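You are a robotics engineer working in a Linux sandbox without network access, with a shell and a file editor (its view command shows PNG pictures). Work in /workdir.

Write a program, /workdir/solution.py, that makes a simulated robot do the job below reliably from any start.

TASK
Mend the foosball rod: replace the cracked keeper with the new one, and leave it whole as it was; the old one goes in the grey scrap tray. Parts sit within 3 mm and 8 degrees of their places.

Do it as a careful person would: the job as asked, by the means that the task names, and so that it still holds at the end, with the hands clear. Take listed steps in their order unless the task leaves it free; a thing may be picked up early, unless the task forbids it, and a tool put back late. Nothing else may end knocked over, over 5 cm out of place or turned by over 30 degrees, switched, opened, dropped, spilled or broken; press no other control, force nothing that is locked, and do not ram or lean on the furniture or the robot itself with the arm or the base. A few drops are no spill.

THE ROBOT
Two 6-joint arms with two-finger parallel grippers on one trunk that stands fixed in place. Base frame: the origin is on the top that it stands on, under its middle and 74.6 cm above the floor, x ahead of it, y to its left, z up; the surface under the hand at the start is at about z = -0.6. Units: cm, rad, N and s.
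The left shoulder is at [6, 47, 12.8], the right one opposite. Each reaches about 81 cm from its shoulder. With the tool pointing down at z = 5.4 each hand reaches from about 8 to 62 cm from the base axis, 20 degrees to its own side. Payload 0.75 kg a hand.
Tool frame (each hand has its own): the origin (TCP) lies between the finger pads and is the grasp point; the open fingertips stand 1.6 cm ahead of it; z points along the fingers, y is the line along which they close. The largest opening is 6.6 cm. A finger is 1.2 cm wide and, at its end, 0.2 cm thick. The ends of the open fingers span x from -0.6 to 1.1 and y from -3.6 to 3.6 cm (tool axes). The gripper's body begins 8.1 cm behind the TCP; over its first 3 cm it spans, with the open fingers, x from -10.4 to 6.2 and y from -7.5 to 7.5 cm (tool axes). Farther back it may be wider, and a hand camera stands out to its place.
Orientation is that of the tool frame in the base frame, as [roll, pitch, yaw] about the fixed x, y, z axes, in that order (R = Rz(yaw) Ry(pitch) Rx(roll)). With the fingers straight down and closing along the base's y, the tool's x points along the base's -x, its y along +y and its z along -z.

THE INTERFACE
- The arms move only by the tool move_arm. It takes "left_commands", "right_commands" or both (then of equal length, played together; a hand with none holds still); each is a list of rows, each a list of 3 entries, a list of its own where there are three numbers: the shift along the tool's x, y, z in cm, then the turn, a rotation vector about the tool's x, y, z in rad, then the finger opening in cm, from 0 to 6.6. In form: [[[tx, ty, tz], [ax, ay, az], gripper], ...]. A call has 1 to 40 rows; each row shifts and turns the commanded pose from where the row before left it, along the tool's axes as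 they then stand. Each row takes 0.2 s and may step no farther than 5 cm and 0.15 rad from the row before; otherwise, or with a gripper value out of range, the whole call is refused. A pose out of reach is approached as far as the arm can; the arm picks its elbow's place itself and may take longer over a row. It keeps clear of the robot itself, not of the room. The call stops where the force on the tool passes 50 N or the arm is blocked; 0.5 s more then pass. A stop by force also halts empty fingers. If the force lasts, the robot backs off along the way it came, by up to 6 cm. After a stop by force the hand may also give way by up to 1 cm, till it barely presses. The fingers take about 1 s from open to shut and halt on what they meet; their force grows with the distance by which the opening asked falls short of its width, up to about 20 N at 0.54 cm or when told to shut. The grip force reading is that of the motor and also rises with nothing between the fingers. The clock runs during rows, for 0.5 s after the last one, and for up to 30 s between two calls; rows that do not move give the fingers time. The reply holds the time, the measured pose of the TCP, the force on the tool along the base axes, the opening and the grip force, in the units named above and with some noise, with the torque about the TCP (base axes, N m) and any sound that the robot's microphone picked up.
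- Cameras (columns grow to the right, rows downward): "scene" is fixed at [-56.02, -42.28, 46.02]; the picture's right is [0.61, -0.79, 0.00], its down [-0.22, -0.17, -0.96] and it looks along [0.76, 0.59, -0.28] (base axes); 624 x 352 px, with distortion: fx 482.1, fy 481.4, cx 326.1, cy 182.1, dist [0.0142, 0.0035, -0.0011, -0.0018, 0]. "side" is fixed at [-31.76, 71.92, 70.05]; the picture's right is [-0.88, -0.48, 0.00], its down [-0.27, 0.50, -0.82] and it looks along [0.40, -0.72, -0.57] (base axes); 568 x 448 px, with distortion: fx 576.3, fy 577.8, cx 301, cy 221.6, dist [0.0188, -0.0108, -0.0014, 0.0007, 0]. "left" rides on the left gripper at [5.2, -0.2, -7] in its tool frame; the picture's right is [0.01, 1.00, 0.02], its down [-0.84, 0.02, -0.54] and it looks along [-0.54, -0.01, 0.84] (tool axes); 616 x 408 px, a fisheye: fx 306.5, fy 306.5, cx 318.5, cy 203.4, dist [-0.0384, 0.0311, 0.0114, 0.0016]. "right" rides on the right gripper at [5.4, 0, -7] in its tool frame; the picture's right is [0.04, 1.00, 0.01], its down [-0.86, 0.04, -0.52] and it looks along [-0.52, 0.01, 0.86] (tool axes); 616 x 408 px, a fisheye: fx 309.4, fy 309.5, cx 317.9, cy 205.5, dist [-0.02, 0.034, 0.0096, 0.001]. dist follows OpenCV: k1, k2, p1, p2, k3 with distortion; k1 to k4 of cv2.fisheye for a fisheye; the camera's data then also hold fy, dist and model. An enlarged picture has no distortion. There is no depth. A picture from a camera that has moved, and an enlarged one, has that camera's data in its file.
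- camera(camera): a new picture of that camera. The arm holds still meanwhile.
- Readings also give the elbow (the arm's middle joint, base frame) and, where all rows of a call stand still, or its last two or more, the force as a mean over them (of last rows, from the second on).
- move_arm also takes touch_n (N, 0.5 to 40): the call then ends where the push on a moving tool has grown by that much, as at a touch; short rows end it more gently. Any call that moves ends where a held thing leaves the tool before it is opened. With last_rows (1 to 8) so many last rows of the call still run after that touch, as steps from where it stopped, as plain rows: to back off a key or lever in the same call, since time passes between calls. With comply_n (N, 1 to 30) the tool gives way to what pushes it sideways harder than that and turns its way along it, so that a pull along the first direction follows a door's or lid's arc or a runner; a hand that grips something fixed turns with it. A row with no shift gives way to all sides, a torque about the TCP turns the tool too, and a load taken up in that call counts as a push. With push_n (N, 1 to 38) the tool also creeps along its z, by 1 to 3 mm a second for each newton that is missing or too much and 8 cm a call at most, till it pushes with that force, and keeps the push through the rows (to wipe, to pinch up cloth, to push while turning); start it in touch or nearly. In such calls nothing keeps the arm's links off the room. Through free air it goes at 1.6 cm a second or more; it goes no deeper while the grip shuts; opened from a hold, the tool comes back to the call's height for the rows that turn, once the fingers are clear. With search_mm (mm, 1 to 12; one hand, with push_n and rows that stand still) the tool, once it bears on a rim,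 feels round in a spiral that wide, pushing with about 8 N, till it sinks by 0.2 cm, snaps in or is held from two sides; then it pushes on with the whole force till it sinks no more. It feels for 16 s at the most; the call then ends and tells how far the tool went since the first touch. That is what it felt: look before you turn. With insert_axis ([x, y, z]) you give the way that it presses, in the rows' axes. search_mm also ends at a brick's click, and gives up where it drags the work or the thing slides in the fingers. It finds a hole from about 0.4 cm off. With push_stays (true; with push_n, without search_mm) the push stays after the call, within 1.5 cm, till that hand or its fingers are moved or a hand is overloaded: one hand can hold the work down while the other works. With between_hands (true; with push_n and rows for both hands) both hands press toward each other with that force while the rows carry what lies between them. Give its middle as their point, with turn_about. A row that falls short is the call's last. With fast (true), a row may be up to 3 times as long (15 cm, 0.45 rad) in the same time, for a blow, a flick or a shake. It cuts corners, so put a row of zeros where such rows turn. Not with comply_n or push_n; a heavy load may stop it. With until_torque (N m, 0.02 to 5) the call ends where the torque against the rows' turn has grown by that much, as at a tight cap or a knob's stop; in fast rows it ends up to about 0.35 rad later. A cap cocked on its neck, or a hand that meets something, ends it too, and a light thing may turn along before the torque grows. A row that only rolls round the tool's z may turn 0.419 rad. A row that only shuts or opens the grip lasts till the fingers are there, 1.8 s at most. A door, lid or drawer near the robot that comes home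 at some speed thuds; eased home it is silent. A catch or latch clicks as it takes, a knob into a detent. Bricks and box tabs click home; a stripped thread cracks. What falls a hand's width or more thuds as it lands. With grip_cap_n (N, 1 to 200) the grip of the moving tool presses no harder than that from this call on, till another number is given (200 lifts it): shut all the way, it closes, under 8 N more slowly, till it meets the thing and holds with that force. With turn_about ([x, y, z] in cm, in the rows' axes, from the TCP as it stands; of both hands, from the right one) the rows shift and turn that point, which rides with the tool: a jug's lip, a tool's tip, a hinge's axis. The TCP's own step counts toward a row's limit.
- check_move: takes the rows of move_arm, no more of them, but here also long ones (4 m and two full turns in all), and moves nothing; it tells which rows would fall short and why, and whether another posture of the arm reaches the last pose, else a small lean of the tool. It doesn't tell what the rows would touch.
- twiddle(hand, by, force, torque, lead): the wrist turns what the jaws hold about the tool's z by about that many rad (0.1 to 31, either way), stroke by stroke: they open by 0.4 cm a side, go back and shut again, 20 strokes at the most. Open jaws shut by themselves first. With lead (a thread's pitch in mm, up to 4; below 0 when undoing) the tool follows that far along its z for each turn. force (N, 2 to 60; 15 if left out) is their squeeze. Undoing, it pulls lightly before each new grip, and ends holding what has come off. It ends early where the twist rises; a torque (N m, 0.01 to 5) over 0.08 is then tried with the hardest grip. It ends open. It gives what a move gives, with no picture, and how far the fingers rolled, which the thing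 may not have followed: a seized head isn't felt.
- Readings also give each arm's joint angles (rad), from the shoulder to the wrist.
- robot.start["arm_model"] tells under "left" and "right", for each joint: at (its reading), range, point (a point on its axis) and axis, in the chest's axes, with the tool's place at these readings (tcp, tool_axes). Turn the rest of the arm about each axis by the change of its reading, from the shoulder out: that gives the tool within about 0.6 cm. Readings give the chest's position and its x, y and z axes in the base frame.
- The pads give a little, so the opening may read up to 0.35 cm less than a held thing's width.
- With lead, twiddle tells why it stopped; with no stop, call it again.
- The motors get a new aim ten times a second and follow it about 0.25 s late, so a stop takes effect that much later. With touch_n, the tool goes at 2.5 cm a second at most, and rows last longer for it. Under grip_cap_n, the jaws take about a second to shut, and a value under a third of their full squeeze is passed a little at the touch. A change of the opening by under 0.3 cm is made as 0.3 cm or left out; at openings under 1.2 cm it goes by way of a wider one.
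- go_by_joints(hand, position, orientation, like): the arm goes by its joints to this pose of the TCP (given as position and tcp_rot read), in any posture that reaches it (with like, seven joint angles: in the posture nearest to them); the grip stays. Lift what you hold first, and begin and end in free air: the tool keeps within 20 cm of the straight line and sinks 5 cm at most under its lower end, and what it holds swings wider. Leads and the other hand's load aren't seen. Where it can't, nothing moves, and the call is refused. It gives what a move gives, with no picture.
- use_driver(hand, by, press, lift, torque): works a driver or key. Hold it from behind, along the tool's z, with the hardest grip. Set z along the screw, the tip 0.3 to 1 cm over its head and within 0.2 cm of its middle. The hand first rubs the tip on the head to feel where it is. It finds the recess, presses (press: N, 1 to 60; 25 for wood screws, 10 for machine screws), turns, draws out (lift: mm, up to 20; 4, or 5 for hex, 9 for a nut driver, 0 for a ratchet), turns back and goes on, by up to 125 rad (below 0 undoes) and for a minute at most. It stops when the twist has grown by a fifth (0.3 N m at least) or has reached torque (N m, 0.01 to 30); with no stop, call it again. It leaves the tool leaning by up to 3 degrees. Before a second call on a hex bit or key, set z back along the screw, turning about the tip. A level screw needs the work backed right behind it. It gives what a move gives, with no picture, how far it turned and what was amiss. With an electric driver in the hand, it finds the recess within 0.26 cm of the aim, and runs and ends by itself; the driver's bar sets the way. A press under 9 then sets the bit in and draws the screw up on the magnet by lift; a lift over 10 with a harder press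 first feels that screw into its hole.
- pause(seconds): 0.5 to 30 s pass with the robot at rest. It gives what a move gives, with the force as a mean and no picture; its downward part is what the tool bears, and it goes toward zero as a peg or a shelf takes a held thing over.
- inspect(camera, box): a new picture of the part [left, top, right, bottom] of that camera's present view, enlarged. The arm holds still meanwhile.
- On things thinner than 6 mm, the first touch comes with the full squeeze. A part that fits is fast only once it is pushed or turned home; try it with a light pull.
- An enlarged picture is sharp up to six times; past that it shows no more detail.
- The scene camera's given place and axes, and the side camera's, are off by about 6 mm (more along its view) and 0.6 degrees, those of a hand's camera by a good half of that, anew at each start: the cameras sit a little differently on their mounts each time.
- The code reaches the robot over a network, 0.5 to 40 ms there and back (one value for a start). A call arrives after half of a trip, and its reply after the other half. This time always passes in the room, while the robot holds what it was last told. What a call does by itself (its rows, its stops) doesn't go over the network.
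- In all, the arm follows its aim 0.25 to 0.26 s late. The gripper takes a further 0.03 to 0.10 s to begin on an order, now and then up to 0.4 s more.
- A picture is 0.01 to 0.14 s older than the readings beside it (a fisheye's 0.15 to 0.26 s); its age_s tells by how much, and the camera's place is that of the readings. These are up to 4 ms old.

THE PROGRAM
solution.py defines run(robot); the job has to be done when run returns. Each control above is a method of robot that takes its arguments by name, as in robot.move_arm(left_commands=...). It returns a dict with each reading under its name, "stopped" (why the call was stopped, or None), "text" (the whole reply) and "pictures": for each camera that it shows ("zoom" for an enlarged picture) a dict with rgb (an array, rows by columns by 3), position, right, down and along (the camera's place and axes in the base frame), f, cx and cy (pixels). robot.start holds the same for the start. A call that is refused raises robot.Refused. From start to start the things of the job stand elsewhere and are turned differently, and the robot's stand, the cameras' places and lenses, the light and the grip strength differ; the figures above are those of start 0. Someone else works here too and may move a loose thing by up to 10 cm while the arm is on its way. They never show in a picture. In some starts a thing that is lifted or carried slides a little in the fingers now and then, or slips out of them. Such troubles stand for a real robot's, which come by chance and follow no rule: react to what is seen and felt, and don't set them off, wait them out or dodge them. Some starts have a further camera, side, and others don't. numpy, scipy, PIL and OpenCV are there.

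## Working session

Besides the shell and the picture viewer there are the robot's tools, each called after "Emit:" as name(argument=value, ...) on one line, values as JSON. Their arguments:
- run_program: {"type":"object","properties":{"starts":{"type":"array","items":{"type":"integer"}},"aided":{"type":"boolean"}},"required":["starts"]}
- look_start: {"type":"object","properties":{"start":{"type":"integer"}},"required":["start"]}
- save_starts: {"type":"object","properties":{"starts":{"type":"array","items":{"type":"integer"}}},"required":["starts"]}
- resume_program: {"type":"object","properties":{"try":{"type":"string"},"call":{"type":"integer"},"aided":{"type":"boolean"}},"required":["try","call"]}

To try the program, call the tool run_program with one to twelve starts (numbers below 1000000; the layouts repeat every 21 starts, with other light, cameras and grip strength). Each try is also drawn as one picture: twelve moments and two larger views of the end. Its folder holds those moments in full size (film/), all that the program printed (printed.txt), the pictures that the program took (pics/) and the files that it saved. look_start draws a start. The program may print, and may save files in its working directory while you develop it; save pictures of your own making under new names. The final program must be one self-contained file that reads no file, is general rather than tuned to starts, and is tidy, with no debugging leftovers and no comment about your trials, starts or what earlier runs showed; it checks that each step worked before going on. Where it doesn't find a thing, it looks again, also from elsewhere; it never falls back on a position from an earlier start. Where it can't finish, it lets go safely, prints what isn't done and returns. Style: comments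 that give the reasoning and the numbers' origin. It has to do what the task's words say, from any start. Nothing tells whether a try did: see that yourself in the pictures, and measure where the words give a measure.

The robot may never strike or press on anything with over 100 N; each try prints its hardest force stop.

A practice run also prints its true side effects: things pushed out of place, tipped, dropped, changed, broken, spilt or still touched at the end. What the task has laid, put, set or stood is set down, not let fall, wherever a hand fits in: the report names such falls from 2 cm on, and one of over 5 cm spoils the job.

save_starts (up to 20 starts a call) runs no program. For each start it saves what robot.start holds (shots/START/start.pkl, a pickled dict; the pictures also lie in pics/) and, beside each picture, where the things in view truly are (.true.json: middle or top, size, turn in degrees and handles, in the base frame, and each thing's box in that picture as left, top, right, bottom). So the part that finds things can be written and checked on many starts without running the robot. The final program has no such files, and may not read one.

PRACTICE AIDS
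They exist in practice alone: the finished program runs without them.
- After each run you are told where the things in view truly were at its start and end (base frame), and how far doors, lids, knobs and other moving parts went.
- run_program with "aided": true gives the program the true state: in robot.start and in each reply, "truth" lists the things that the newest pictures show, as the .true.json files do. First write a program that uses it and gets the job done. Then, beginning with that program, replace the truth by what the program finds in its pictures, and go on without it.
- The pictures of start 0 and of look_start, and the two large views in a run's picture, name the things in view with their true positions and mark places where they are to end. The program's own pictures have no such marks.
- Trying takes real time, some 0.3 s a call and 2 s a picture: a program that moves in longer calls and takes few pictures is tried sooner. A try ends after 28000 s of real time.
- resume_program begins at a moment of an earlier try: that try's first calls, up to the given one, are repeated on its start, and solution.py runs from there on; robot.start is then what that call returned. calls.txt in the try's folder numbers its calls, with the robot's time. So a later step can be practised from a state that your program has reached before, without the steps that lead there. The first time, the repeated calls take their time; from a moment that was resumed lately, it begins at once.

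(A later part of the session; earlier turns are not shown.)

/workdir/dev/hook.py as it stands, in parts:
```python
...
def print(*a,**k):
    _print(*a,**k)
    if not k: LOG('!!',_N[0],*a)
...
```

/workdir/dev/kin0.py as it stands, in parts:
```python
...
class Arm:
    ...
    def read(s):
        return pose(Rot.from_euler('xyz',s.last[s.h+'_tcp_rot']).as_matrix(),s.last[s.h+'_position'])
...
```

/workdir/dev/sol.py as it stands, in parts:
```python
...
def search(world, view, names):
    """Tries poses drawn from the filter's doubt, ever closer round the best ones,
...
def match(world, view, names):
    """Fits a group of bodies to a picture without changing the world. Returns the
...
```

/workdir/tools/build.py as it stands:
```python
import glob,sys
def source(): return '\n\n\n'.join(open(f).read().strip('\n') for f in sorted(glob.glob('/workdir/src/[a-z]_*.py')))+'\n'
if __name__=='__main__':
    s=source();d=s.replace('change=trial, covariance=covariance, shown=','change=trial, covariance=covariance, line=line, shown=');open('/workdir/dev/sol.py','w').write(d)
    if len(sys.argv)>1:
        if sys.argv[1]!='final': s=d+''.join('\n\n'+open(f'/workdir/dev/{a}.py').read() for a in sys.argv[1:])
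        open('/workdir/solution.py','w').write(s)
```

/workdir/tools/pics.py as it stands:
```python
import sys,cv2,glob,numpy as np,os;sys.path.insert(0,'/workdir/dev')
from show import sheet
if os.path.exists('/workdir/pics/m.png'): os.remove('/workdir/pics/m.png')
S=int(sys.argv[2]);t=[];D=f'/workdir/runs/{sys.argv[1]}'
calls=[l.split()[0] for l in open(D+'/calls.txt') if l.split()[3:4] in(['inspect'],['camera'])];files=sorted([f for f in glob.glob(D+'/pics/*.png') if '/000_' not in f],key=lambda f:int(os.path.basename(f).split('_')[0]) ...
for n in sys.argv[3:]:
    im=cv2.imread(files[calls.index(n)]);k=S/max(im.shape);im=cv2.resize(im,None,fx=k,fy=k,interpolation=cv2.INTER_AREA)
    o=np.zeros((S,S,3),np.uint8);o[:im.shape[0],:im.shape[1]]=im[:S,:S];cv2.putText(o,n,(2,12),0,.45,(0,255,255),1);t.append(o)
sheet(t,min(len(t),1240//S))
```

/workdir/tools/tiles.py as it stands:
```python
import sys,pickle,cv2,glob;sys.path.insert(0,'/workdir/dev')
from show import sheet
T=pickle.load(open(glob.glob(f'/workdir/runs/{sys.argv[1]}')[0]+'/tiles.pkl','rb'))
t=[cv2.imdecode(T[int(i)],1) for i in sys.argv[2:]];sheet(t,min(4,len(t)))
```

```bash
cd /workdir && mkdir -p old/v34 && cp src/*.py old/v34/ && python3 tools/build.py final && awk 'length>100' solution.py; python3 -m pyflakes solution.py 2>/dev/null; python3 -c "import ast;ast.parse(open('solution.py').read())"; grep -nE "open\(|pickle|truth|LOG|start [0-9]|trial[s ]|earlier" solution.py | grep -v "trial" ; sed -n 1,30p solution.py
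```

```text
"""Mends the foosball rod.

The bumper comes off, then the lock pin, then the cracked keeper, which is laid in
the scrap tray. The new keeper, the pin and the bumper go back on in that order.

The arms are soft and their readings are off by more than the parts' play. So the
parts' known shapes are fitted to the pictures all the way through, and one filter
tracks the parts, the cameras' mounts and the joints' offsets together. Each step
has an aim that is checked by sight, grip or sound, and is repeated until it is met.
"""

import functools
import itertools
from types import SimpleNamespace

import cv2
import numpy as np
from scipy.spatial import ConvexHull
from scipy.spatial.transform import Rotation

X, Y, Z = np.eye(3)
DEG = np.pi / 180


# ---------------------------------------------------------------------------
# Poses are 4 x 4 matrices; small motions are 6-vectors (shift in cm, turn in
# rad). These helpers also take stacks of them.
# ---------------------------------------------------------------------------

def pose(axes=np.eye(3), place=(0, 0, 0)):
```

Emit:
run_program(starts=[357,358,359,360,361,362,363,364,365,366,367])

```text
start 357: the program ran to its end; ended at 459 s after 391 calls; force stops 0; side effects: none; picture: runs/043_start357/film.png
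truly, at the start (base frame, cm): new keeper middle [22.3, -9.3, 6.0], turned -18.0 degrees; yellow lock pin middle [13.7, -2.6, 9.4], turned -103.0 degrees; black end bumper middle [11.8, -15.0, 9.4], turned 77.0 degrees; cracked keeper middle [14.6, -2.8, 7.3], turned -103.0 degrees; grey scrap tray top [3.7, 17.8, -0.2], turned -105.0 degrees; leaflet middle [44.0, -6.6, 12.7], turned -98.0 degrees; grey scrap tray middle [3.7, 17.8, 1.1], turned -105.0 degrees; figure holder middle [-0.2, -15.1, 1.1], turned -61.0 degrees
truly, at the end (base frame, cm): new keeper middle [14.6, -2.8, 7.3], turned 77.0 degrees; yellow lock pin middle [13.7, -2.6, 9.4], turned -103.0 degrees; black end bumper middle [11.8, -15.0, 9.4], turned -13.0 degrees; cracked keeper middle [4.3, 16.1, 1.6], turned -107.0 degrees; grey scrap tray top [3.7, 17.3, -0.2], turned -105.0 degrees; figure holder middle [-0.2, -15.1, 1.1], turned -61.0 degrees; grey scrap tray middle [3.7, 17.3, 1.1], turned -105.0 degrees; leaflet middle [44.0, -6.6, 12.7], turned -98.0 degrees
The rod is mended.

start 358: the program ran to its end; ended at 510 s after 401 calls; force stops 0; side effects: none; picture: runs/043_start358/film.png
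truly, at the start (base frame, cm): 
truly, at the end (base frame, cm): 
Setback: the lock pin isn't home.
The rod is mended.

start 359: the program ran to its end; ended at 457 s after 378 calls; force stops 0; side effects: none; picture: runs/043_start359/film.png
truly, at the start (base frame, cm): new keeper middle [13.2, -19.6, 5.8], turned 48.0 degrees; yellow lock pin middle [18.5, 0.1, 9.3], turned -92.0 degrees; black end bumper middle [19.0, -12.5, 9.3], turned 88.0 degrees; cracked keeper middle [19.4, 0.1, 7.2], turned -92.0 degrees; grey scrap tray top [5.2, 18.3, -0.3], turned -89.0 degrees; leaflet middle [40.5, 7.0, 12.6], turned -111.0 degrees; figure holder middle [7.4, -11.6, 1.0], turned -96.0 degrees; grey scrap tray middle [5.2, 18.3, 0.9], turned -89.0 degrees
truly, at the end (base frame, cm): new keeper middle [19.4, 0.1, 7.2], turned 88.0 degrees; yellow lock pin middle [18.5, 0.1, 9.3], turned -92.0 degrees; black end bumper middle [19.0, -12.5, 9.3], turned 178.0 degrees; cracked keeper middle [5.6, 17.8, 1.5], turned 92.0 degrees; grey scrap tray top [5.2, 18.3, -0.3], turned -89.0 degrees; figure holder middle [7.4, -11.6, 1.0], turned -96.0 degrees; grey scrap tray middle [5.2, 18.3, 0.9], turned -89.0 degrees; leaflet middle [40.5, 7.0, 12.6], turned -111.0 degrees
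The rod is mended.

start 360: the program ran to its end; ended at 544 s after 410 calls; force stops 0; side effects: none; picture: runs/043_start360/film.png
truly, at the start (base frame, cm): new keeper middle [17.3, -14.1, 6.5], turned 101.0 degrees; yellow lock pin middle [13.6, 0.1, 9.9], turned -100.0 degrees; black end bumper middle [12.4, -12.4, 9.9], turned 80.0 degrees; cracked keeper middle [14.6, 0.0, 7.8], turned -100.0 degrees; grey scrap tray top [0.8, 19.6, 0.4], turned -96.0 degrees; leaflet middle [37.3, -9.9, 13.2], turned -93.0 degrees; grey scrap tray middle [0.8, 19.6, 1.8], turned -96.0 degrees; figure holder middle [-1.7, -10.6, 1.6], turned -108.0 degrees
truly, at the end (base frame, cm): new keeper middle [14.6, 0.0, 7.8], turned 80.0 degrees; yellow lock pin middle [13.6, 0.1, 9.9], turned -99.0 degrees; black end bumper middle [12.4, -12.4, 9.9], turned -10.0 degrees; cracked keeper middle [0.8, 18.7, 2.2], turned -175.0 degrees; grey scrap tray top [0.4, 20.3, 0.4], turned -96.0 degrees; leaflet middle [37.3, -9.9, 13.2], turned -93.0 degrees; figure holder middle [-1.7, -10.6, 1.6], turned -108.0 degrees; grey scrap tray middle [0.4, 20.3, 1.8], turned -96.0 degrees
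The rod is mended.

start 361: the program ran to its end; ended at 545 s after 429 calls; force stops 0; side effects: none; picture: runs/043_start361/film.png
truly, at the start (base frame, cm): new keeper middle [23.7, -7.5, 5.9], turned -54.0 degrees; yellow lock pin middle [19.6, -1.0, 9.4], turned -94.0 degrees; black end bumper middle [19.7, -13.6, 9.4], turned 86.0 degrees; cracked keeper middle [20.6, -1.1, 7.3], turned -94.0 degrees; grey scrap tray top [9.0, 17.2, -0.2], turned -95.0 degrees; leaflet middle [41.2, 8.8, 12.6], turned -95.0 degrees; figure holder middle [13.2, -11.0, 1.1], turned -53.0 degrees; grey scrap tray middle [9.0, 17.2, 1.2], turned -95.0 degrees
truly, at the end (base frame, cm): new keeper middle [20.5, -1.1, 7.3], turned -94.0 degrees; yellow lock pin middle [19.7, -1.0, 9.4], turned -94.0 degrees; black end bumper middle [19.7, -13.6, 9.4], turned 176.0 degrees; cracked keeper middle [9.1, 17.0, 1.6], turned 86.0 degrees; grey scrap tray top [9.0, 17.3, -0.2], turned -95.0 degrees; figure holder middle [13.2, -11.0, 1.1], turned -53.0 degrees; grey scrap tray middle [9.0, 17.3, 1.2], turned -95.0 degrees; leaflet middle [41.2, 8.8, 12.6], turned -95.0 degrees
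Setback: the bumper doesn't show where it was.
The rod is mended.

start 362: the program ran to its end; ended at 444 s after 382 calls; force stops 0; side effects: none; picture: runs/043_start362/film.png
truly, at the start (base frame, cm): new keeper middle [19.1, -16.0, 6.3], turned 85.0 degrees; yellow lock pin middle [11.1, -1.9, 9.8], turned -102.0 degrees; black end bumper middle [9.4, -14.4, 9.8], turned 78.0 degrees; cracked keeper middle [12.0, -2.1, 7.6], turned -102.0 degrees; grey scrap tray top [1.9, 18.6, 0.1], turned -121.0 degrees; leaflet middle [39.4, -4.8, 13.0], turned -115.0 degrees; grey scrap tray middle [1.9, 18.6, 1.5], turned -121.0 degrees
truly, at the end (base frame, cm): 
The rod is mended.

start 363: the program ran to its end; ended at 491 s after 410 calls; force stops 0; side effects: none; picture: runs/043_start363/film.png
truly, at the start (base frame, cm): new keeper middle [26.3, -10.4, 6.3], turned -112.0 degrees; yellow lock pin middle [17.0, -1.4, 9.8], turned -92.0 degrees; black end bumper middle [17.5, -14.0, 9.8], turned 88.0 degrees; cracked keeper middle [18.0, -1.4, 7.7], turned -92.0 degrees; grey scrap tray top [2.9, 17.1, 0.1], turned -103.0 degrees; leaflet middle [45.3, 5.5, 13.0], turned -88.0 degrees; grey scrap tray middle [2.9, 17.1, 1.4], turned -103.0 degrees; figure holder middle [1.8, -15.4, 1.5], turned -148.0 degrees
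truly, at the end (base frame, cm): new keeper middle [17.9, -1.4, 7.7], turned -92.0 degrees; yellow lock pin middle [17.0, -1.4, 9.8], turned -92.0 degrees; black end bumper middle [17.5, -14.0, 9.8], turned -2.0 degrees; cracked keeper middle [3.3, 17.2, 1.9], turned 80.0 degrees; grey scrap tray top [2.9, 17.1, 0.1], turned -103.0 degrees; figure holder middle [1.8, -15.4, 1.5], turned -148.0 degrees; grey scrap tray middle [2.9, 17.1, 1.4], turned -103.0 degrees; leaflet middle [45.3, 5.5, 13.0], turned -88.0 degrees
The rod is mended.

start 364: the program ran to its end; ended at 775 s after 710 calls; force stops 3, the hardest at 59 N; side effects: none; picture: runs/043_start364/film.png
truly, at the start (base frame, cm): new keeper middle [5.3, -19.8, 5.7], turned -25.0 degrees; yellow lock pin middle [14.8, 0.3, 9.1], turned -94.0 degrees; black end bumper middle [14.9, -12.3, 9.1], turned 86.0 degrees; cracked keeper middle [15.8, 0.2, 7.0], turned -94.0 degrees; grey scrap tray top [2.0, 19.5, -0.5], turned -90.0 degrees; leaflet middle [39.7, -2.9, 12.4], turned -82.0 degrees; grey scrap tray middle [2.0, 19.5, 0.8], turned -90.0 degrees; figure holder middle [2.0, -9.8, 0.8], turned -94.0 degrees
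truly, at the end (base frame, cm): new keeper middle [15.8, 0.2, 7.0], turned -94.0 degrees; yellow lock pin middle [14.8, 0.3, 9.1], turned -94.0 degrees; black end bumper middle [14.9, -12.3, 9.1], turned 176.0 degrees; cracked keeper middle [20.6, 28.9, 0.5], turned 15.0 degrees; grey scrap tray top [1.6, 19.5, -0.5], turned -90.0 degrees; figure holder middle [2.0, -9.8, 0.8], turned -94.0 degrees; grey scrap tray middle [1.6, 19.5, 0.8], turned -90.0 degrees; leaflet middle [39.7, -2.9, 12.4], turned -82.0 degrees
Setback: the cracked keeper needs a better grip.
Setback: the hand met something.
Setback: the hand met something.
Setback: the hand met something.
Setback: the hand met something.
Setback: the hand met something.
Setback: there is no place to put the cracked keeper down.
Setback: there is no place to put the cracked keeper down.
Setback: the cracked keeper can't be taken where it lies.
Setback: the cracked keeper can't be taken where it lies.
Setback: the cracked keeper can't be taken where it lies.
Setback: the cracked keeper can't be taken where it lies.
Setback: the cracked keeper can't be taken where it lies.
Setback: the cracked keeper can't be taken where it lies.
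Setback: the cracked keeper can't be taken where it lies.
Not done: the cracked keeper isn't in the scrap tray.

start 365: the program ran to its end; ended at 450 s after 374 calls; force stops 0; side effects: none; picture: runs/043_start365/film.png
truly, at the start (base frame, cm): new keeper middle [-0.3, -19.8, 6.2], turned 76.0 degrees; yellow lock pin middle [10.0, -0.9, 9.6], turned -104.0 degrees; black end bumper middle [7.8, -13.3, 9.6], turned 76.0 degrees; cracked keeper middle [10.9, -1.1, 7.5], turned -104.0 degrees; grey scrap tray top [-0.4, 20.3, 0.0], turned -94.0 degrees; leaflet middle [32.0, -9.0, 12.9], turned -88.0 degrees; grey scrap tray middle [-0.4, 20.3, 1.5], turned -94.0 degrees
truly, at the end (base frame, cm): new keeper middle [10.9, -1.1, 7.5], turned 76.0 degrees; yellow lock pin middle [10.0, -0.9, 9.6], turned -104.0 degrees; black end bumper middle [7.8, -13.3, 9.6], turned -14.0 degrees; cracked keeper middle [0.1, 19.8, 1.8], turned 110.0 degrees; grey scrap tray top [-0.4, 20.3, 0.0], turned -94.0 degrees; leaflet middle [32.0, -9.0, 12.9], turned -88.0 degrees; grey scrap tray middle [-0.4, 20.3, 1.5], turned -94.0 degrees; figure holder middle [-8.8, -12.1, 1.3], turned -126.0 degrees
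The rod is mended.

start 366: the program ran to its end; ended at 450 s after 376 calls; force stops 0; side effects: none; picture: runs/043_start366/film.png
truly, at the start (base frame, cm): new keeper middle [9.5, -0.4, 5.6], turned -7.0 degrees; yellow lock pin middle [17.5, -1.9, 9.1], turned -98.0 degrees; black end bumper middle [16.7, -14.4, 9.1], turned 82.0 degrees; cracked keeper middle [18.4, -2.0, 6.9], turned -98.0 degrees; grey scrap tray top [3.4, 17.1, -0.5], turned -99.0 degrees; leaflet middle [41.7, -9.2, 12.3], turned -80.0 degrees; figure holder middle [5.8, -14.4, 0.8], turned -70.0 degrees; grey scrap tray middle [3.4, 17.1, 0.9], turned -99.0 degrees
truly, at the end (base frame, cm): new keeper middle [18.4, -1.9, 6.9], turned 82.0 degrees; yellow lock pin middle [17.5, -1.9, 9.1], turned -98.0 degrees; black end bumper middle [16.7, -14.4, 9.1], turned 172.0 degrees; cracked keeper middle [3.4, 16.2, 1.3], turned 83.0 degrees; grey scrap tray top [3.5, 17.0, -0.5], turned -99.0 degrees; figure holder middle [5.8, -14.4, 0.8], turned -70.0 degrees; grey scrap tray middle [3.5, 17.0, 0.9], turned -99.0 degrees; leaflet middle [41.7, -9.2, 12.3], turned -80.0 degrees
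The rod is mended.

start 367: the program ran to its end; ended at 567 s after 463 calls; force stops 0; side effects: none; picture: runs/043_start367/film.png
truly, at the start (base frame, cm): new keeper middle [11.7, -24.3, 5.6], turned -17.0 degrees; yellow lock pin middle [12.0, -5.3, 9.1], turned -97.0 degrees; black end bumper middle [11.3, -17.9, 9.1], turned 83.0 degrees; cracked keeper middle [12.9, -5.4, 7.0], turned -97.0 degrees; grey scrap tray top [2.0, 14.8, -0.5], turned -101.0 degrees; leaflet middle [30.9, -2.9, 12.3], turned -104.0 degrees
truly, at the end (base frame, cm): new keeper middle [12.9, -5.4, 7.0], turned -97.0 degrees; yellow lock pin middle [12.0, -5.3, 9.1], turned -97.0 degrees; black end bumper middle [11.3, -17.9, 9.1], turned 173.0 degrees; cracked keeper middle [2.6, 15.8, 1.3], turned 76.0 degrees; grey scrap tray top [2.0, 14.8, -0.5], turned -101.0 degrees; leaflet middle [30.9, -2.9, 12.3], turned -104.0 degrees; figure holder middle [-6.5, -14.7, 0.8], turned -50.0 degrees; grey scrap tray middle [2.0, 14.8, 0.8], turned -101.0 degrees
Setback: the cracked keeper needs a better grip.
The rod is mended.
```

View /workdir/runs/043_start364/film.png

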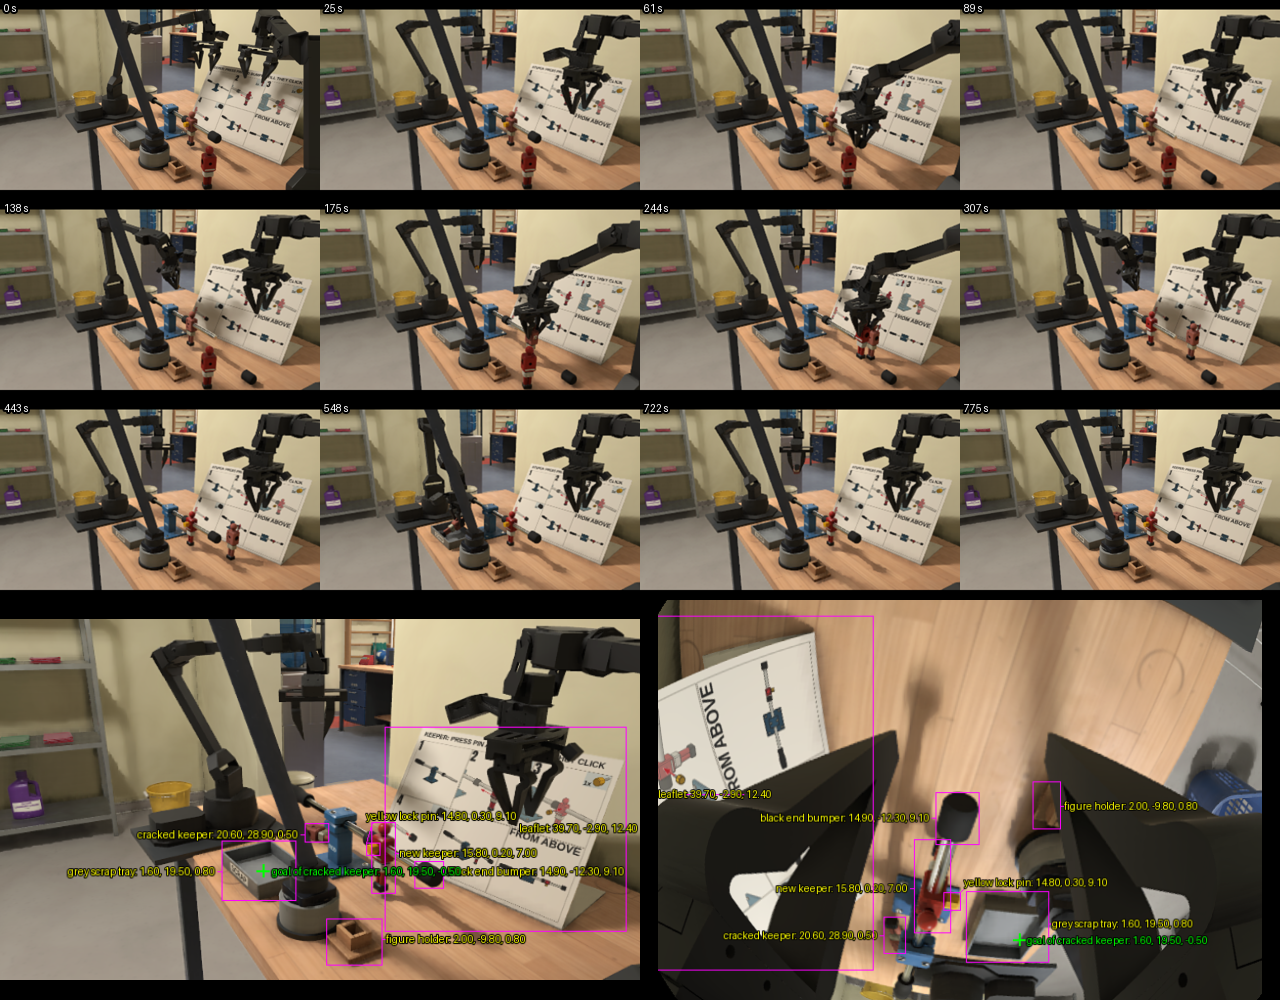

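```bash
cd /workdir && awk '{printf "%s:%d%s ", $1, $2, ($4=="inspect"?"i":"m"); if (NF>4) printf "[%s]", $0}' runs/043_start364/calls.txt | fold -w 4000 | sed 's/^.* 150:/150:/' | cut -c1-5000
```

```text
150:164m 151:165m 152:167m 153:168m 154:170m 155:171m 156:173m 157:174m 158:176m 159:177m 160:179m 161:180m 162:182m 163:184m 164:185m 165:187m 166:189m 167:189i 168:189i 169:189i 170:191m 171:191i 172:191i 173:192i 174:192i 175:192i 176:192i 177:192i 178:196m 179:196i 180:197i 181:197i 182:199m 183:200m 184:202m 185:204m 186:206m 187:208m 188:211m 189:211i 190:211i 191:212i 192:214m 193:217m 194:219m 195:220i 196:220i 197:220i 198:220i 199:220i 200:220i 201:221i 202:221i 203:221i 204:224m 205:228m 206:228i 207:229i 208:229i 209:229i 210:231m 211:231i 212:234m 213:234i 214:236m 215:236i 216:238m 217:238i 218:244m 219:244i 220:244i 221:244i 222:246m 223:246i 224:248m 225:248i 226:250m 227:250i 228:252m 229:252i 230:252i 231:252i 232:254m 233:254i 234:256m 235:256i 236:258m 237:259m 238:261m 239:262m 240:264m 241:266m 242:268m 243:268i 244:269m 245:271m 246:272m 247:274m 248:275m 249:277m 250:278m 251:280m 252:282m 253:283m 254:285m 255:286m 256:289m 257:290m 258:291i 259:292m 260:296m 261:296i 262:296i 263:296i 264:301m 265:301i 266:306m 267:311m 268:311i 269:311i 270:312i 271:314m 272:314i 273:316m 274:316i 275:318m 276:318i 277:318i 278:318i 279:320m 280:320i 281:322m 282:322i 283:323m 284:325m 285:326m 286:328m 287:330m 288:331m 289:333m 290:335m 291:335i 292:336m 293:339m 294:340m 295:342m 296:344m 297:344i 298:346m 299:349m 300:349i 301:349i 302:349i 303:354m 304:359m 305:359i 306:359i 307:359i 308:359i 309:359i 310:360i 311:362m 312:366m 313:366i 314:366i 315:366i 316:366i 317:369m 318:369i 319:371m 320:371i 321:374m 322:374i 323:376m 324:376i 325:381m 326:381i 327:381i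 328:381i 329:383m 330:383i 331:385m 332:385i 333:387m 334:387i 335:389m 336:389i 337:389i 338:389i 339:391m 340:391i 341:393m 342:393i 343:395m 344:396m 345:398m 346:400m 347:401m 348:403m 349:403i 350:405m 351:407m 352:409m 353:411m 354:411i 355:413m 356:417m 357:417i 358:417i 359:417i 360:421m 361:421i 362:421i 363:421i 364:421i 365:421i 366:421i 367:442m 368:449m 369:455m 370:455i 371:455i 372:455i 373:456i 374:458m 375:458i 376:461m 377:461i 378:463m 379:463i 380:465m 381:466i 382:472m 383:478m 384:478i 385:478i 386:479i 387:479i 388:479i 389:479i 390:479i 391:482m 392:484m 393:488m 394:490m 395:492m 396:495m 397:495i 398:495i 399:495i 400:495i 401:496i 402:496i 403:496i 404:496i 405:496i 406:501m 407:506m 408:506i 409:506i 410:506i 411:512m 412:520m 413:520i 414:520i 415:520i 416:520i 417:523m 418:523i 419:525m 420:527m 421:527i 422:529m 423:529i 424:532m 425:532i 426:538m 427:544m 428:544i 429:545i 430:545i 431:545i 432:545i 433:545i 434:545i 435:548m 436:550m 437:552m 438:552i 439:552i 440:552i 441:553i 442:553i 443:560m 444:566m 445:566i 446:566i 447:566i 448:566i 449:567i 450:567i 451:567i 452:567i 453:571m 454:571i 455:571i 456:571i 457:571i 458:571i 459:571i 460:572i 461:574m 462:577m 463:580m 464:582m 465:584m 466:587m 467:588i 468:588
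i 469:588i 470:588i 471:588i 472:588i 473:588i 474:588i 475:589i 476:594m 477:599m 478:599i 479:599i 480:599i 481:605m 482:610m 483:615m 484:615i 485:616i 486:616i 487:616i 488:618m 489:618i 490:621m 491:621i 492:623m 493:623i 494:625m 495:626i 496:630m 497:630i 498:630i 499:630i 500:630i 501:630i 502:630i 503:631i 504:633m 505:635m 506:637m 507:639m 508:639i 509:640i 510:640i 511:640i 512:641i 513:648m 514:655m 515:655i 516:655i 517:655i 518:655i 519:655i 520:655i 521:656i 522:658m 523:660m 524:662m 525:664m 526:664i 527:664i 528:664i 529:665i 530:665i 531:668m 532:668i 533:668i 534:668i 535:668i 536:669i 537:669i 538:669i 539:672m 540:673m 541:675m 542:677m 543:677i 544:677i 545:678i 546:678i 547:685m 548:691m 549:691i 550:691i 551:691i 552:691i 553:691i 554:691i 555:692i 556:692i 557:696m 558:696i 559:697i 560:697i 561:697i 562:697i 563:697i 564:697i 565:700m 566:702m 567:704m 568:712m 569:712i 570:712i 571:712i 572:712i 573:712i 574:712i 575:713i 576:713i 577:713i 578:713i 579:713i 580:713i 581:713i 582:713i 583:713i 584:713i 585:713i 586:713i 587:714i 588:714i 589:714i 590:714i 591:716m 592:717i 593:717i 594:717i 595:719m 596:720m 597:722m 598:723m 599:725m 600:727m 601:728m 602:730m 603:731m 604:733m 605:734m 606:736m 607:738m 608:741m 609:741i 610:742i 611:742i 612:742i 613:742i 614:742i 615:742i 616:745i 617:745i 618:745i 619:746i 620:746i 621:746i 622:746i 623:746i 624:748m 625:748i 626:748i 627:749i 628:749i 629:749i 630:749i 631:751m 632:752i 633:752i 634:752i 635:752i 636:752i 637:752i 638:753i 639:753i 640:753i 641:755m 642:755i 643:755i 644:755i 645:756i 646:756i 647:756i 648:757i 649:757i 650:757i 651:759m 652:759i 653:759i 654:759i 655:759i 656:759i 657:759i 658:760i 659:760i 660:760i 661:762m 662:762i 663:762i 664:763i 665:763i 666:763i 667:763i 668:764i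 669:764i 670:764i 671:766m 672:766i 673:766i 674:766i 675:766i 676:766i 677:767i 678:767i 679:767i 680:767i 681:769m 682:769i 683:770i 684:770i 685:770i 686:770i 687:770i 688:771i 689:771i 690:771i 691:773m 692:773i 693:773i 694:773i 695:773i 696:773i 697:774i 698:774i 699:774i 700:774i 701:774i 702:774i 703:774i 704:774i 705:774i 706:774i 707:774i 708:775i 709:775i 710:775i 
```

```bash
cd /workdir && python3 tools/build.py hook && python3 tools/pics.py 043_start364 410 379 384 385 386 387 389 390 397 399
```

```text
(no output)
```

View /workdir/pics/m.png

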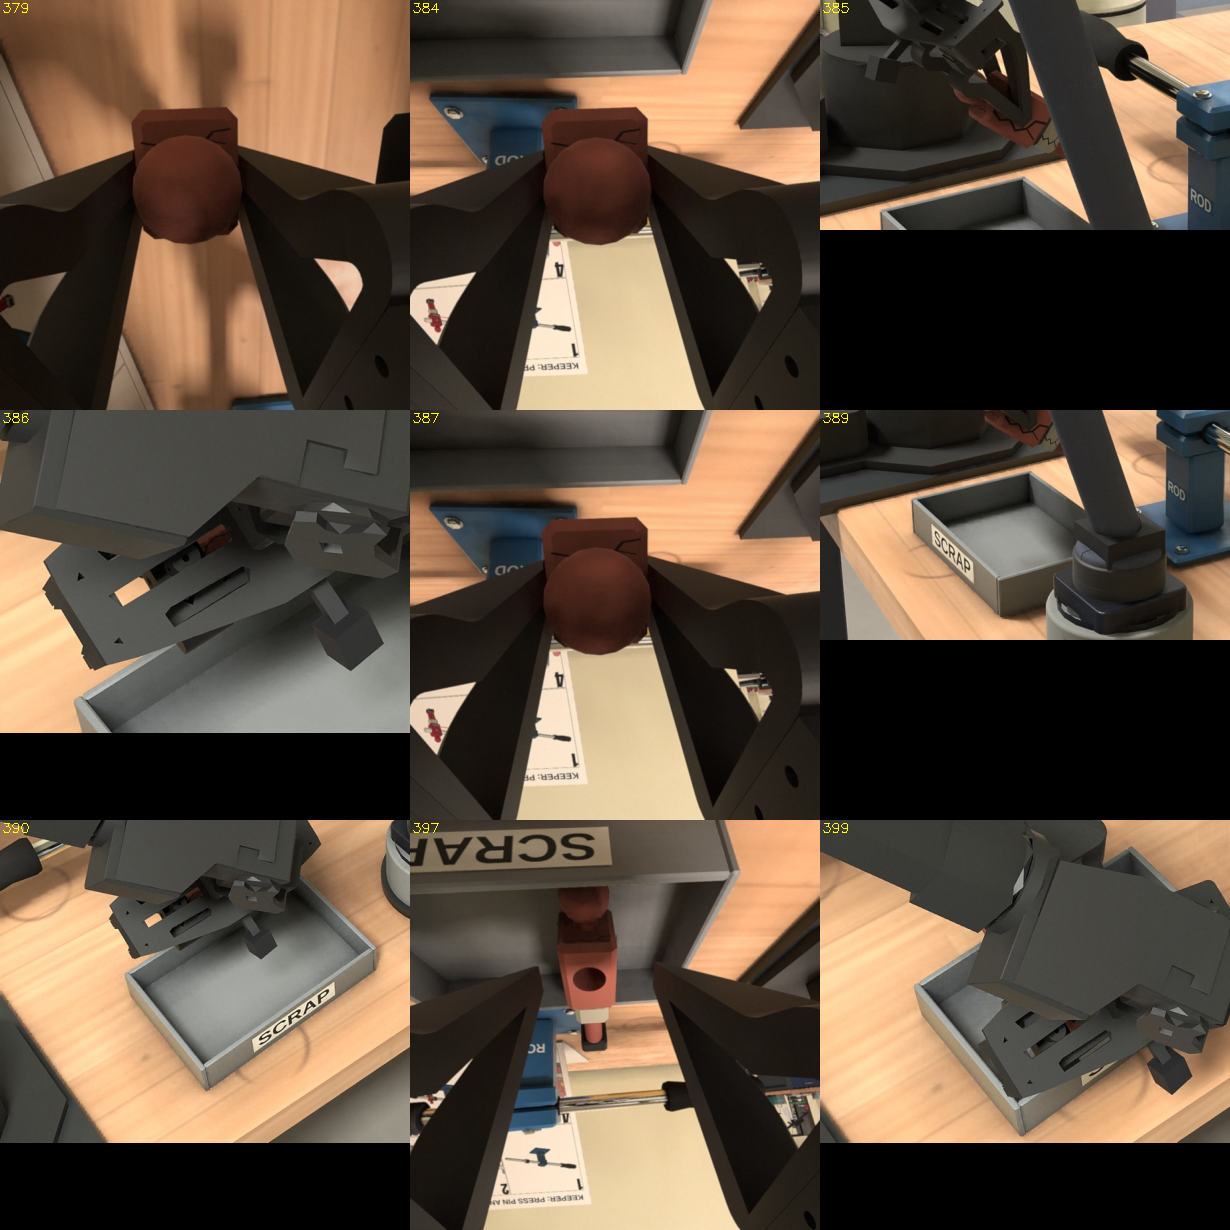

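Emit:
run_program(starts=[364], aided=true)

```text
start 364: the program ran to its end; ended at 465 s after 389 calls; force stops 0; side effects: none; picture: runs/044_start364/film.png
truly, at the start (base frame, cm): new keeper middle [5.3, -19.8, 5.7], turned -25.0 degrees; yellow lock pin middle [14.8, 0.3, 9.1], turned -94.0 degrees; black end bumper middle [14.9, -12.3, 9.1], turned 86.0 degrees; cracked keeper middle [15.8, 0.2, 7.0], turned -94.0 degrees; grey scrap tray top [2.0, 19.5, -0.5], turned -90.0 degrees; leaflet middle [39.7, -2.9, 12.4], turned -82.0 degrees; grey scrap tray middle [2.0, 19.5, 0.8], turned -90.0 degrees; figure holder middle [2.0, -9.8, 0.8], turned -94.0 degrees
truly, at the end (base frame, cm): new keeper middle [15.7, 0.2, 7.0], turned -92.0 degrees; yellow lock pin middle [14.8, 0.3, 9.1], turned -94.0 degrees; black end bumper middle [14.9, -12.3, 9.1], turned 176.0 degrees; cracked keeper middle [1.3, 18.3, 1.3], turned 90.0 degrees; grey scrap tray top [2.1, 18.1, -0.5], turned -91.0 degrees; figure holder middle [2.0, -9.8, 0.8], turned -94.0 degrees; grey scrap tray middle [2.1, 18.1, 0.8], turned -91.0 degrees; leaflet middle [39.7, -2.9, 12.4], turned -82.0 degrees
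The rod is mended.
```

```bash
cd /workdir && grep -n "=> \(find\|stayed\) tray" runs/044_start364/log.txt | sed -E 's/ +/ /g'; awk '/^[0-9]/{n=$1} n<=45' runs/044_start364/log.txt | grep -E "pic|tray" | sed -E 's/ +/ /g; s/ d \[.*//' | awk '/pic/{printf "\n%s %s %s:",$1,$3,$4;next}{printf " %s,%s,%s",$3,$4,$6}' | tail -22 | cut -c1-330; echo; paste <(head -50 runs/043_start364/calls.txt | awk '{printf "%s",substr($4,1,1)}') <(head -50 runs/044_start364/calls.txt | awk '{printf "%s",substr($4,1,1)}')
```

```text
193: => find tray [-18.1 -14.55 -9.92 0.62 0.96 2.44]
460: => stayed tray [-18.59 -15.21 -10. 0.47 1.17 -1.41]
487: => stayed tray [-18.61 -15.37 -10.02 0.46 1.29 -1.18]
921: => stayed tray [-17.73 -15.47 -9.98 0.45 1.15 2.3 ]
24 side survey:
25 scene survey>find:
26 scene survey>find:
27 scene survey>find:
28 scene survey>find:
29 scene survey>find:
30 scene survey>find:
31 left survey>find>find:
32 left survey>find>find: tray45,c29,134 tray39,c28,135 tray49,c31,136 tray32,c22,162 tray43,c26,130 tray37,c26,130 tray47,c31,130 tray31,c20,166 tray46,c27,137 tray38,c28,135 tray50,c32,137 tray32,c21,166 tray37,c27,128 tray36,c27,127 tray45,c30,127 tray30,c20,161
33 left survey>find>find: tray41,c51,104 tray43,c40,107 tray44,c52,106 tray38,c49,104 tray41,c48,105 tray43,c42,111 tray46,c49,106 tray39,c44,106 tray41,c50,104 tray39,c46,109 tray47,c43,110 tray42,c49,106 tray43,c48,114 tray36,c45,114 tray46,c49,110 tray44,c42,117
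34 left survey>find>find: tray49,c76,164 tray48,c75,165 tray47,c77,163 tray39,c78,163 tray48,c75,161 tray51,c77,159 tray46,c79,159 tray43,c79,161 tray51,c75,165 tray43,c77,169 tray50,c76,166 tray41,c76,169 tray50,c76,157 tray48,c75,155 tray51,c77,160 tray45,c77,158
35 left survey>find>find: tray42,c42,98 tray35,c38,101 tray35,c35,118 tray34,c26,126 tray44,c42,97 tray38,c38,100 tray43,c38,111 tray36,c27,128 tray41,c41,105 tray27,c54,106 tray43,c40,103 tray34,c25,135 tray35,c35,111 tray38,c38,100 tray46,c38,108 tray39,c22,141
36 left survey>find>find: tray26,c39,140
37 scene survey>find>find:
38 scene survey>find>find: tray65,c62,150 tray57,c62,151 tray64,c61,153 tray59,c74,149 tray67,c65,146 tray66,c65,143 tray66,c62,147 tray63,c69,142 tray68,c61,153 tray64,c63,152 tray69,c61,155 tray60,c66,153 tray69,c64,142 tray72,c68,137 tray70,c65,140 tray65,c69,138
39 scene survey>find>find:
40 scene survey>find>find: tray43,c47,179 tray45,c50,181 tray44,c48,176 tray48,c46,177 tray50,c43,172 tray40,c48,175 tray51,c42,174 tray44,c55,175 tray51,c53,182 tray51,c52,182 tray50,c51,182 tray53,c53,183 tray51,c44,171 tray51,c44,171 tray54,c42,173 tray45,c44,171
41 scene survey>find>find: tray83,c55,119 tray82,c55,119 tray86,c57,115 tray80,c55,119 tray76,c58,118 tray82,c55,117 tray84,c57,117 tray78,c55,121 tray82,c55,117 tray80,c55,119 tray83,c56,117 tray80,c56,119 tray79,c59,117 tray64,c58,116 tray74,c61,116 tray72,c66,116
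42 scene survey>find>find: tray,[-18.1,-9.92
43 right step>put_by>make_room>stayed:
44 scene step>put_by>make_room>stayed:
45 side step>put_by>make_room>stayed:

mimiiiiiiiiiiiiiiiiiiiiiiiiiiiiiiiiiiiiiiiiiiiiiii	mimiiiiiiiiiiiiiiiiiiiiiiiiiiiiiiiiiiiiiiiiiiiiiii
```

```bash
cd /workdir && cat > tools/trays.py <<'E'
import re,glob,sys,numpy as np
for f in sorted(glob.glob('/workdir/runs/*/log.txt')):
    run=f.split('/')[-2]
    if run<sys.argv[1]: continue
    out=[];cur=[];q=[];cam=None
    for l in open(f):
        m=re.match(r'(\d+) pic (\w+) (\S+)',l)
        if m:
            if q: cur.append(f'{cam[:2]}{max(q)}')
            q=[];cam=m[2]
        m=re.search(r'#\d+ \w+ tray(\d+) c(\d+) n (\d+)',l)
        if m and int(m[2])>25: q.append(int(m[1]))
        m=re.match(r'\s+=> (find|stayed) tray \[(.*?)\]',l)
        if m:
            if q: cur.append(f'{cam[:2]}{max(q)}')
            v=np.array(m[2].split(),float)
            if m[1]=='find':
                last=cur[-1][:2] if cur else '';cur=sorted([c for c in cur if c[:2]==last],key=lambda c:-int(c[2:]))[:2]
            out.append(f"{m[1][0].upper()} {' '.join(cur)} ({v[0]:.1f},{v[1]:.1f},{(v[5]+90)%180-90:.0f})");cur=[];q=[]
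        elif '=>' in l: cur=[];q=[]
    print(run[:3],run[9:],' | '.join(out[:3]))
E
python3 tools/trays.py 035; head -20 dev/mock.py | cut -c1-200
```

```text
035 324 F le97 le52 (-17.0,-17.3,-1) | S le98 sc82 si99 (-17.1,-17.6,-1) | S le93 ri100 sc75 si92 (-17.1,-17.5,-1)
035 325 F le92 le81 (-19.0,-13.1,-3) | S le90 sc50 si44 (-18.9,-13.1,-3) | S le84 ri100 sc39 si44 (-18.6,-13.2,-2)
035 326 F le96 le95 (-18.3,-13.6,-1) | S le89 sc68 si72 (-18.1,-13.6,-0) | S le96 ri100 sc63 si67 (-18.1,-13.6,0)
035 327 F le88 le72 (-17.3,-13.9,6) | S le86 sc65 si54 (-17.5,-14.0,7) | S le68 ri88 sc58 si58 (-17.2,-14.0,8)
035 328 F le86 le68 (-17.8,-15.4,4) | S le83 sc56 si73 (-17.9,-15.4,5) | S le80 ri98 sc40 si73 (-17.8,-15.5,4)
035 329 F le97 le41 (-19.1,-16.4,-11) | S le91 sc99 si87 (-19.1,-16.4,-11) | S le94 ri100 sc99 si86 (-19.1,-16.4,-11)
035 330 F le99 le98 (-18.1,-15.0,1) | S le99 sc79 si58 (-18.0,-15.2,1) | S le100 ri76 sc69 si34 (-18.0,-15.3,2)
035 331 F sc94 sc90 (-18.6,-14.6,1) | S le94 sc95 si98 (-18.3,-14.7,2) | S le89 ri90 sc93 si96 (-18.3,-14.7,1)
035 332 F sc97 sc93 (-18.4,-14.7,-5) | S le88 sc95 si97 (-18.5,-14.7,-5) | S le88 ri100 sc94 si97 (-18.5,-14.6,-5)
035 333 F si94 si89 (-18.1,-15.7,-10) | S le91 sc79 si79 (-18.3,-15.7,-10) | S le87 ri96 sc83 si77 (-18.3,-15.7,-10)
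035 334 F le97 le47 (-18.6,-15.7,3) | S le100 sc80 si64 (-18.3,-15.9,3) | S le98 ri100 sc64 si50 (-18.2,-15.9,2)
035 335 F le98 le98 (-18.9,-14.1,-6) | S le98 sc62 si65 (-18.9,-14.3,-6) | S le93 ri95 sc61 si74 (-18.9,-14.3,-6)
036 222 F le93 le76 (-17.6,-13.6,8) | S le95 sc51 si48 (-17.5,-13.6,8) | S le76 ri94 sc42 si37 (-17.3,-13.8,9)
036 319 F le90 le89 (-17.3,-12.9,-0) | S le93 sc93 si100 (-17.4,-12.9,-1) | S le97 ri100 sc95 si98 (-17.4,-12.9,-1)
036 320 F le93 le82 (-18.2,-14.4,-19) | S le96 sc71 si75 (-17.9,-14.3,-20) | S le92 ri100 sc75 si73 (-17.9,-14.4,-20)
036 324 F le97 le94 (-17.0,-17.3,-1) | S le97 sc81 si99 (-17.1,-17.6,-1) | S le90 ri100 sc77 si95 (-17.1,-17.5,-1)
036 330 F le100 le99 (-17.8,-15.4,1) | S le97 sc99 si89 (-17.8,-15.3,1) | S le100 ri91 sc98 si72 (-17.8,-15.3,1)
036 333 F si94 si91 (-18.1,-15.7,-10) | S le98 sc81 si80 (-18.3,-15.6,-10) | S le93 ri95 sc84 si79 (-18.3,-15.7,-10)
039 347 F le98 le97 (-18.5,-13.6,-0) | S le89 sc92 si93 (-18.4,-13.7,-0) | S le81 ri100 sc92 si92 (-18.4,-13.7,-0)
040 11 F le98 le97 (-18.5,-13.6,-0) | S le100 sc95 si94 (-18.4,-13.7,-0) | S le100 ri94 sc96 si94 (-18.4,-13.7,-0)
040 13 F le94 le67 (-17.9,-15.3,4) | S le90 sc54 si46 (-17.9,-15.3,4) | S le94 ri75 sc40 si39 (-17.8,-15.4,5)
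040 3 F le89 le62 (-16.9,-16.9,5) | S le84 sc68 (-17.3,-17.0,4) | S le94 sc69 (-17.3,-17.0,4)
040 7 F le78 le54 (-18.4,-15.1,4) | S le93 sc81 si95 (-18.3,-15.2,4) | S le90 ri100 sc85 si92 (-18.3,-15.2,4)
041 12 F le88 le87 (-17.8,-13.7,8) | S le89 sc87 si78 (-17.2,-13.9,8) | S le64 ri99 sc88 si82 (-17.2,-13.9,8)
041 3 F le94 le54 (-17.1,-16.9,4) | S le93 sc96 (-17.0,-17.0,4) | S le93 ri95 sc95 (-17.0,-16.9,4)
041 33 F le97 le97 (-17.6,-13.6,7) | S le97 sc65 si90 (-17.4,-13.8,7) | S le93 ri84 sc67 si82 (-17.4,-13.8,8)
041 4 F le98 le98 (-17.7,-12.6,-0) | S le98 sc41 si61 (-17.7,-12.6,-0) | S le98 ri90 sc21 si67 (-17.5,-13.0,-0)
041 54 F sc93 sc91 (-17.4,-13.8,7) | S le88 sc91 si88 (-17.4,-13.9,8) | S le82 ri100 sc91 si87 (-17.4,-13.9,8)
041 8 F le100 le99 (-17.7,-16.4,10) | S le96 sc85 (-17.7,-16.2,10) | S le97 ri90 sc84 (-17.6,-16.2,10)
042 11 F le98 le97 (-18.5,-13.6,-0) | S le100 sc95 si94 (-18.4,-13.7,-0) | S le100 ri100 sc95 si92 (-18.4,-13.7,-0)
042 12 F le89 le88 (-17.5,-13.8,7) | S le83 sc94 si97 (-17.4,-13.9,7) | S le62 ri100 sc89 si96 (-17.3,-13.9,8)
042 14 F le97 le74 (-19.4,-16.2,-11) | S le99 sc88 si90 (-19.4,-16.3,-11) | S le95 ri100 sc90 si88 (-19.4,-16.3,-11)
042 6 F le98 le55 (-18.1,-15.6,-10) | S le100 sc99 (-18.1,-15.7,-11) | S le97 ri81 sc100 (-18.1,-15.7,-11)
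044 364 F sc86 sc72 (-18.1,-14.6,2) | S le69 sc61 si47 (-18.6,-15.2,-1) | S le69 ri14 sc50 si44 (-18.6,-15.4,-1)
"""mock.py first last : the whole job, kinematically, on made-up layouts"""
import pickle,sys,time,traceback
import sol
from sol import *
np.set_printoptions(precision=1,suppress=True,linewidth=220)
O=pickle.load(open('/workdir/dev/offs0.pkl','rb'))+pickle.load(open('/workdir/dev/offs1.pkl','rb'))
HOLD=[block((-3.5,3.5),(-3,3),(0,.8)),block((-2.1,2.1),(-1.9,1.9),(0,3.4))]
def layout(n):
    r=np.random.default_rng(n);u=r.uniform
    while True:
        d=u(9.3,21.5);yaw=-104+(d-9.7)*1.2+r.normal(0,3);post=np.array([r.normal(0,1.7),-d,0]);S=spin(yaw*DEG*Z)@shift(-post)@shift(u(9,10)*Z)
        hold=np.array([u(10,18),u(-16,-6.5),TABLE]);tray=np.array([r.normal(-17.9,.6),r.normal(-15.3,1.2),TABLE]);new=np.array([u(-4,22),u(-10,10.5),-1.35])
        if length(new[:2]-hold[:2])>8 and length(new[:2]-post[:2])>8.5 and length(new[:2]-(min(new[0],14),0))>3.5 and length(hold[:2]-post[:2])>9.5 and post[0]-tray[0]>14.5: break
    return S,shift(new)@spin(u(0,7)*Z),shift(tray)@spin(r.normal(0,8)*DEG*Z),shift(hold)@spin(u(0,7)*Z),O[r.integers(len(O))],r.integers(20)
def make(n):
    S,new,tray,hold,(D,off,E),k=layout(n);s=pickle.load(open(f'/workdir/shots/{k}/start.pkl','rb'));sol.RANDOM=np.random.default_rng(0)
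    job=Job(SimpleNamespace(start=s,Refused=KeyError));w=job.world;w.offsets={h:v.copy() for h,v in off.items()};job.log=log=[];job.near=[9,'']
    w.put('stand',None,E@S,spread(0,0),STAND)
    def survey():
        for a in job.arms: w.follow(a.hand,a.chain.tool(a.angles),a.angles)
```

```bash
cd /workdir && grep -n "tray[0-9]" runs/044_start364/log.txt | sed -E 's/ +/ /g; s/ d \[.*//' | awk 'NR==1||NR==17||NR==33||NR==79||NR==100||NR>113' | tr '\n' ';'; cat dev/show.py | head -30
```

```text
69: #35 le tray45 c29 n 134;86: #51 le tray41 c51 n 104;103: #67 le tray49 c76 n 164;154: #114 sc tray72 c68 n 137;178: #135 sc tray86 c57 n 115;453: #256 le tray69 c42 n 42;456: #258 sc tray61 c45 n 132;459: #260 si tray47 c48 n 208;477: #268 le tray69 c33 n 43;480: #270 ri tray14 c33 n 106;483: #272 sc tray50 c39 n 122;486: #274 si tray44 c46 n 185;914: #455 le tray74 c54 n 54;917: #457 sc tray41 c34 n 133;920: #459 si tray35 c46 n 205;import cv2,numpy as np
def overlay(view,line,text='',crop=True,size=300):
    im=view.rgb[:,:,::-1].astype(np.uint8).copy();px=line.pixels if line is not None else np.zeros((0,2))
    if crop and len(px): lo=px.min(0);hi=px.max(0);c=(lo+hi)/2;r=(hi-lo).max()*.6+10
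    else: c=view.size/2;r=view.size.max()/2
    k=size/2/r;M=np.array([[k,0,size/2-k*c[0]],[0,k,size/2-k*c[1]]]);im=cv2.warpAffine(im,M,(size,size))
    for u,o in zip(px*k+M[:,2],line.outer if line is not None else []):
        a=np.round(u).astype(int)
        if (a>=0).all() and (a<size).all(): im[a[1],a[0]]=(0,255,0) if o else (255,255,0)
    cv2.putText(im,text,(2,12),0,.42,(0,0,0),3);cv2.putText(im,text,(2,12),0,.42,(0,255,255),1);return im
def sheet(t,n,path='/workdir/pics/m.png'):
    t=list(t)
    while len(t)%n: t.append(t[0]*0)
    cv2.imwrite(path,np.vstack([np.hstack(t[i:i+n]) for i in range(0,len(t),n)]))
```

```bash
cd /workdir && python3 tools/tiles.py 044_start364 35 51 67 114 135 256 258 260 268 270 272 274
```

```text
(no output)
```

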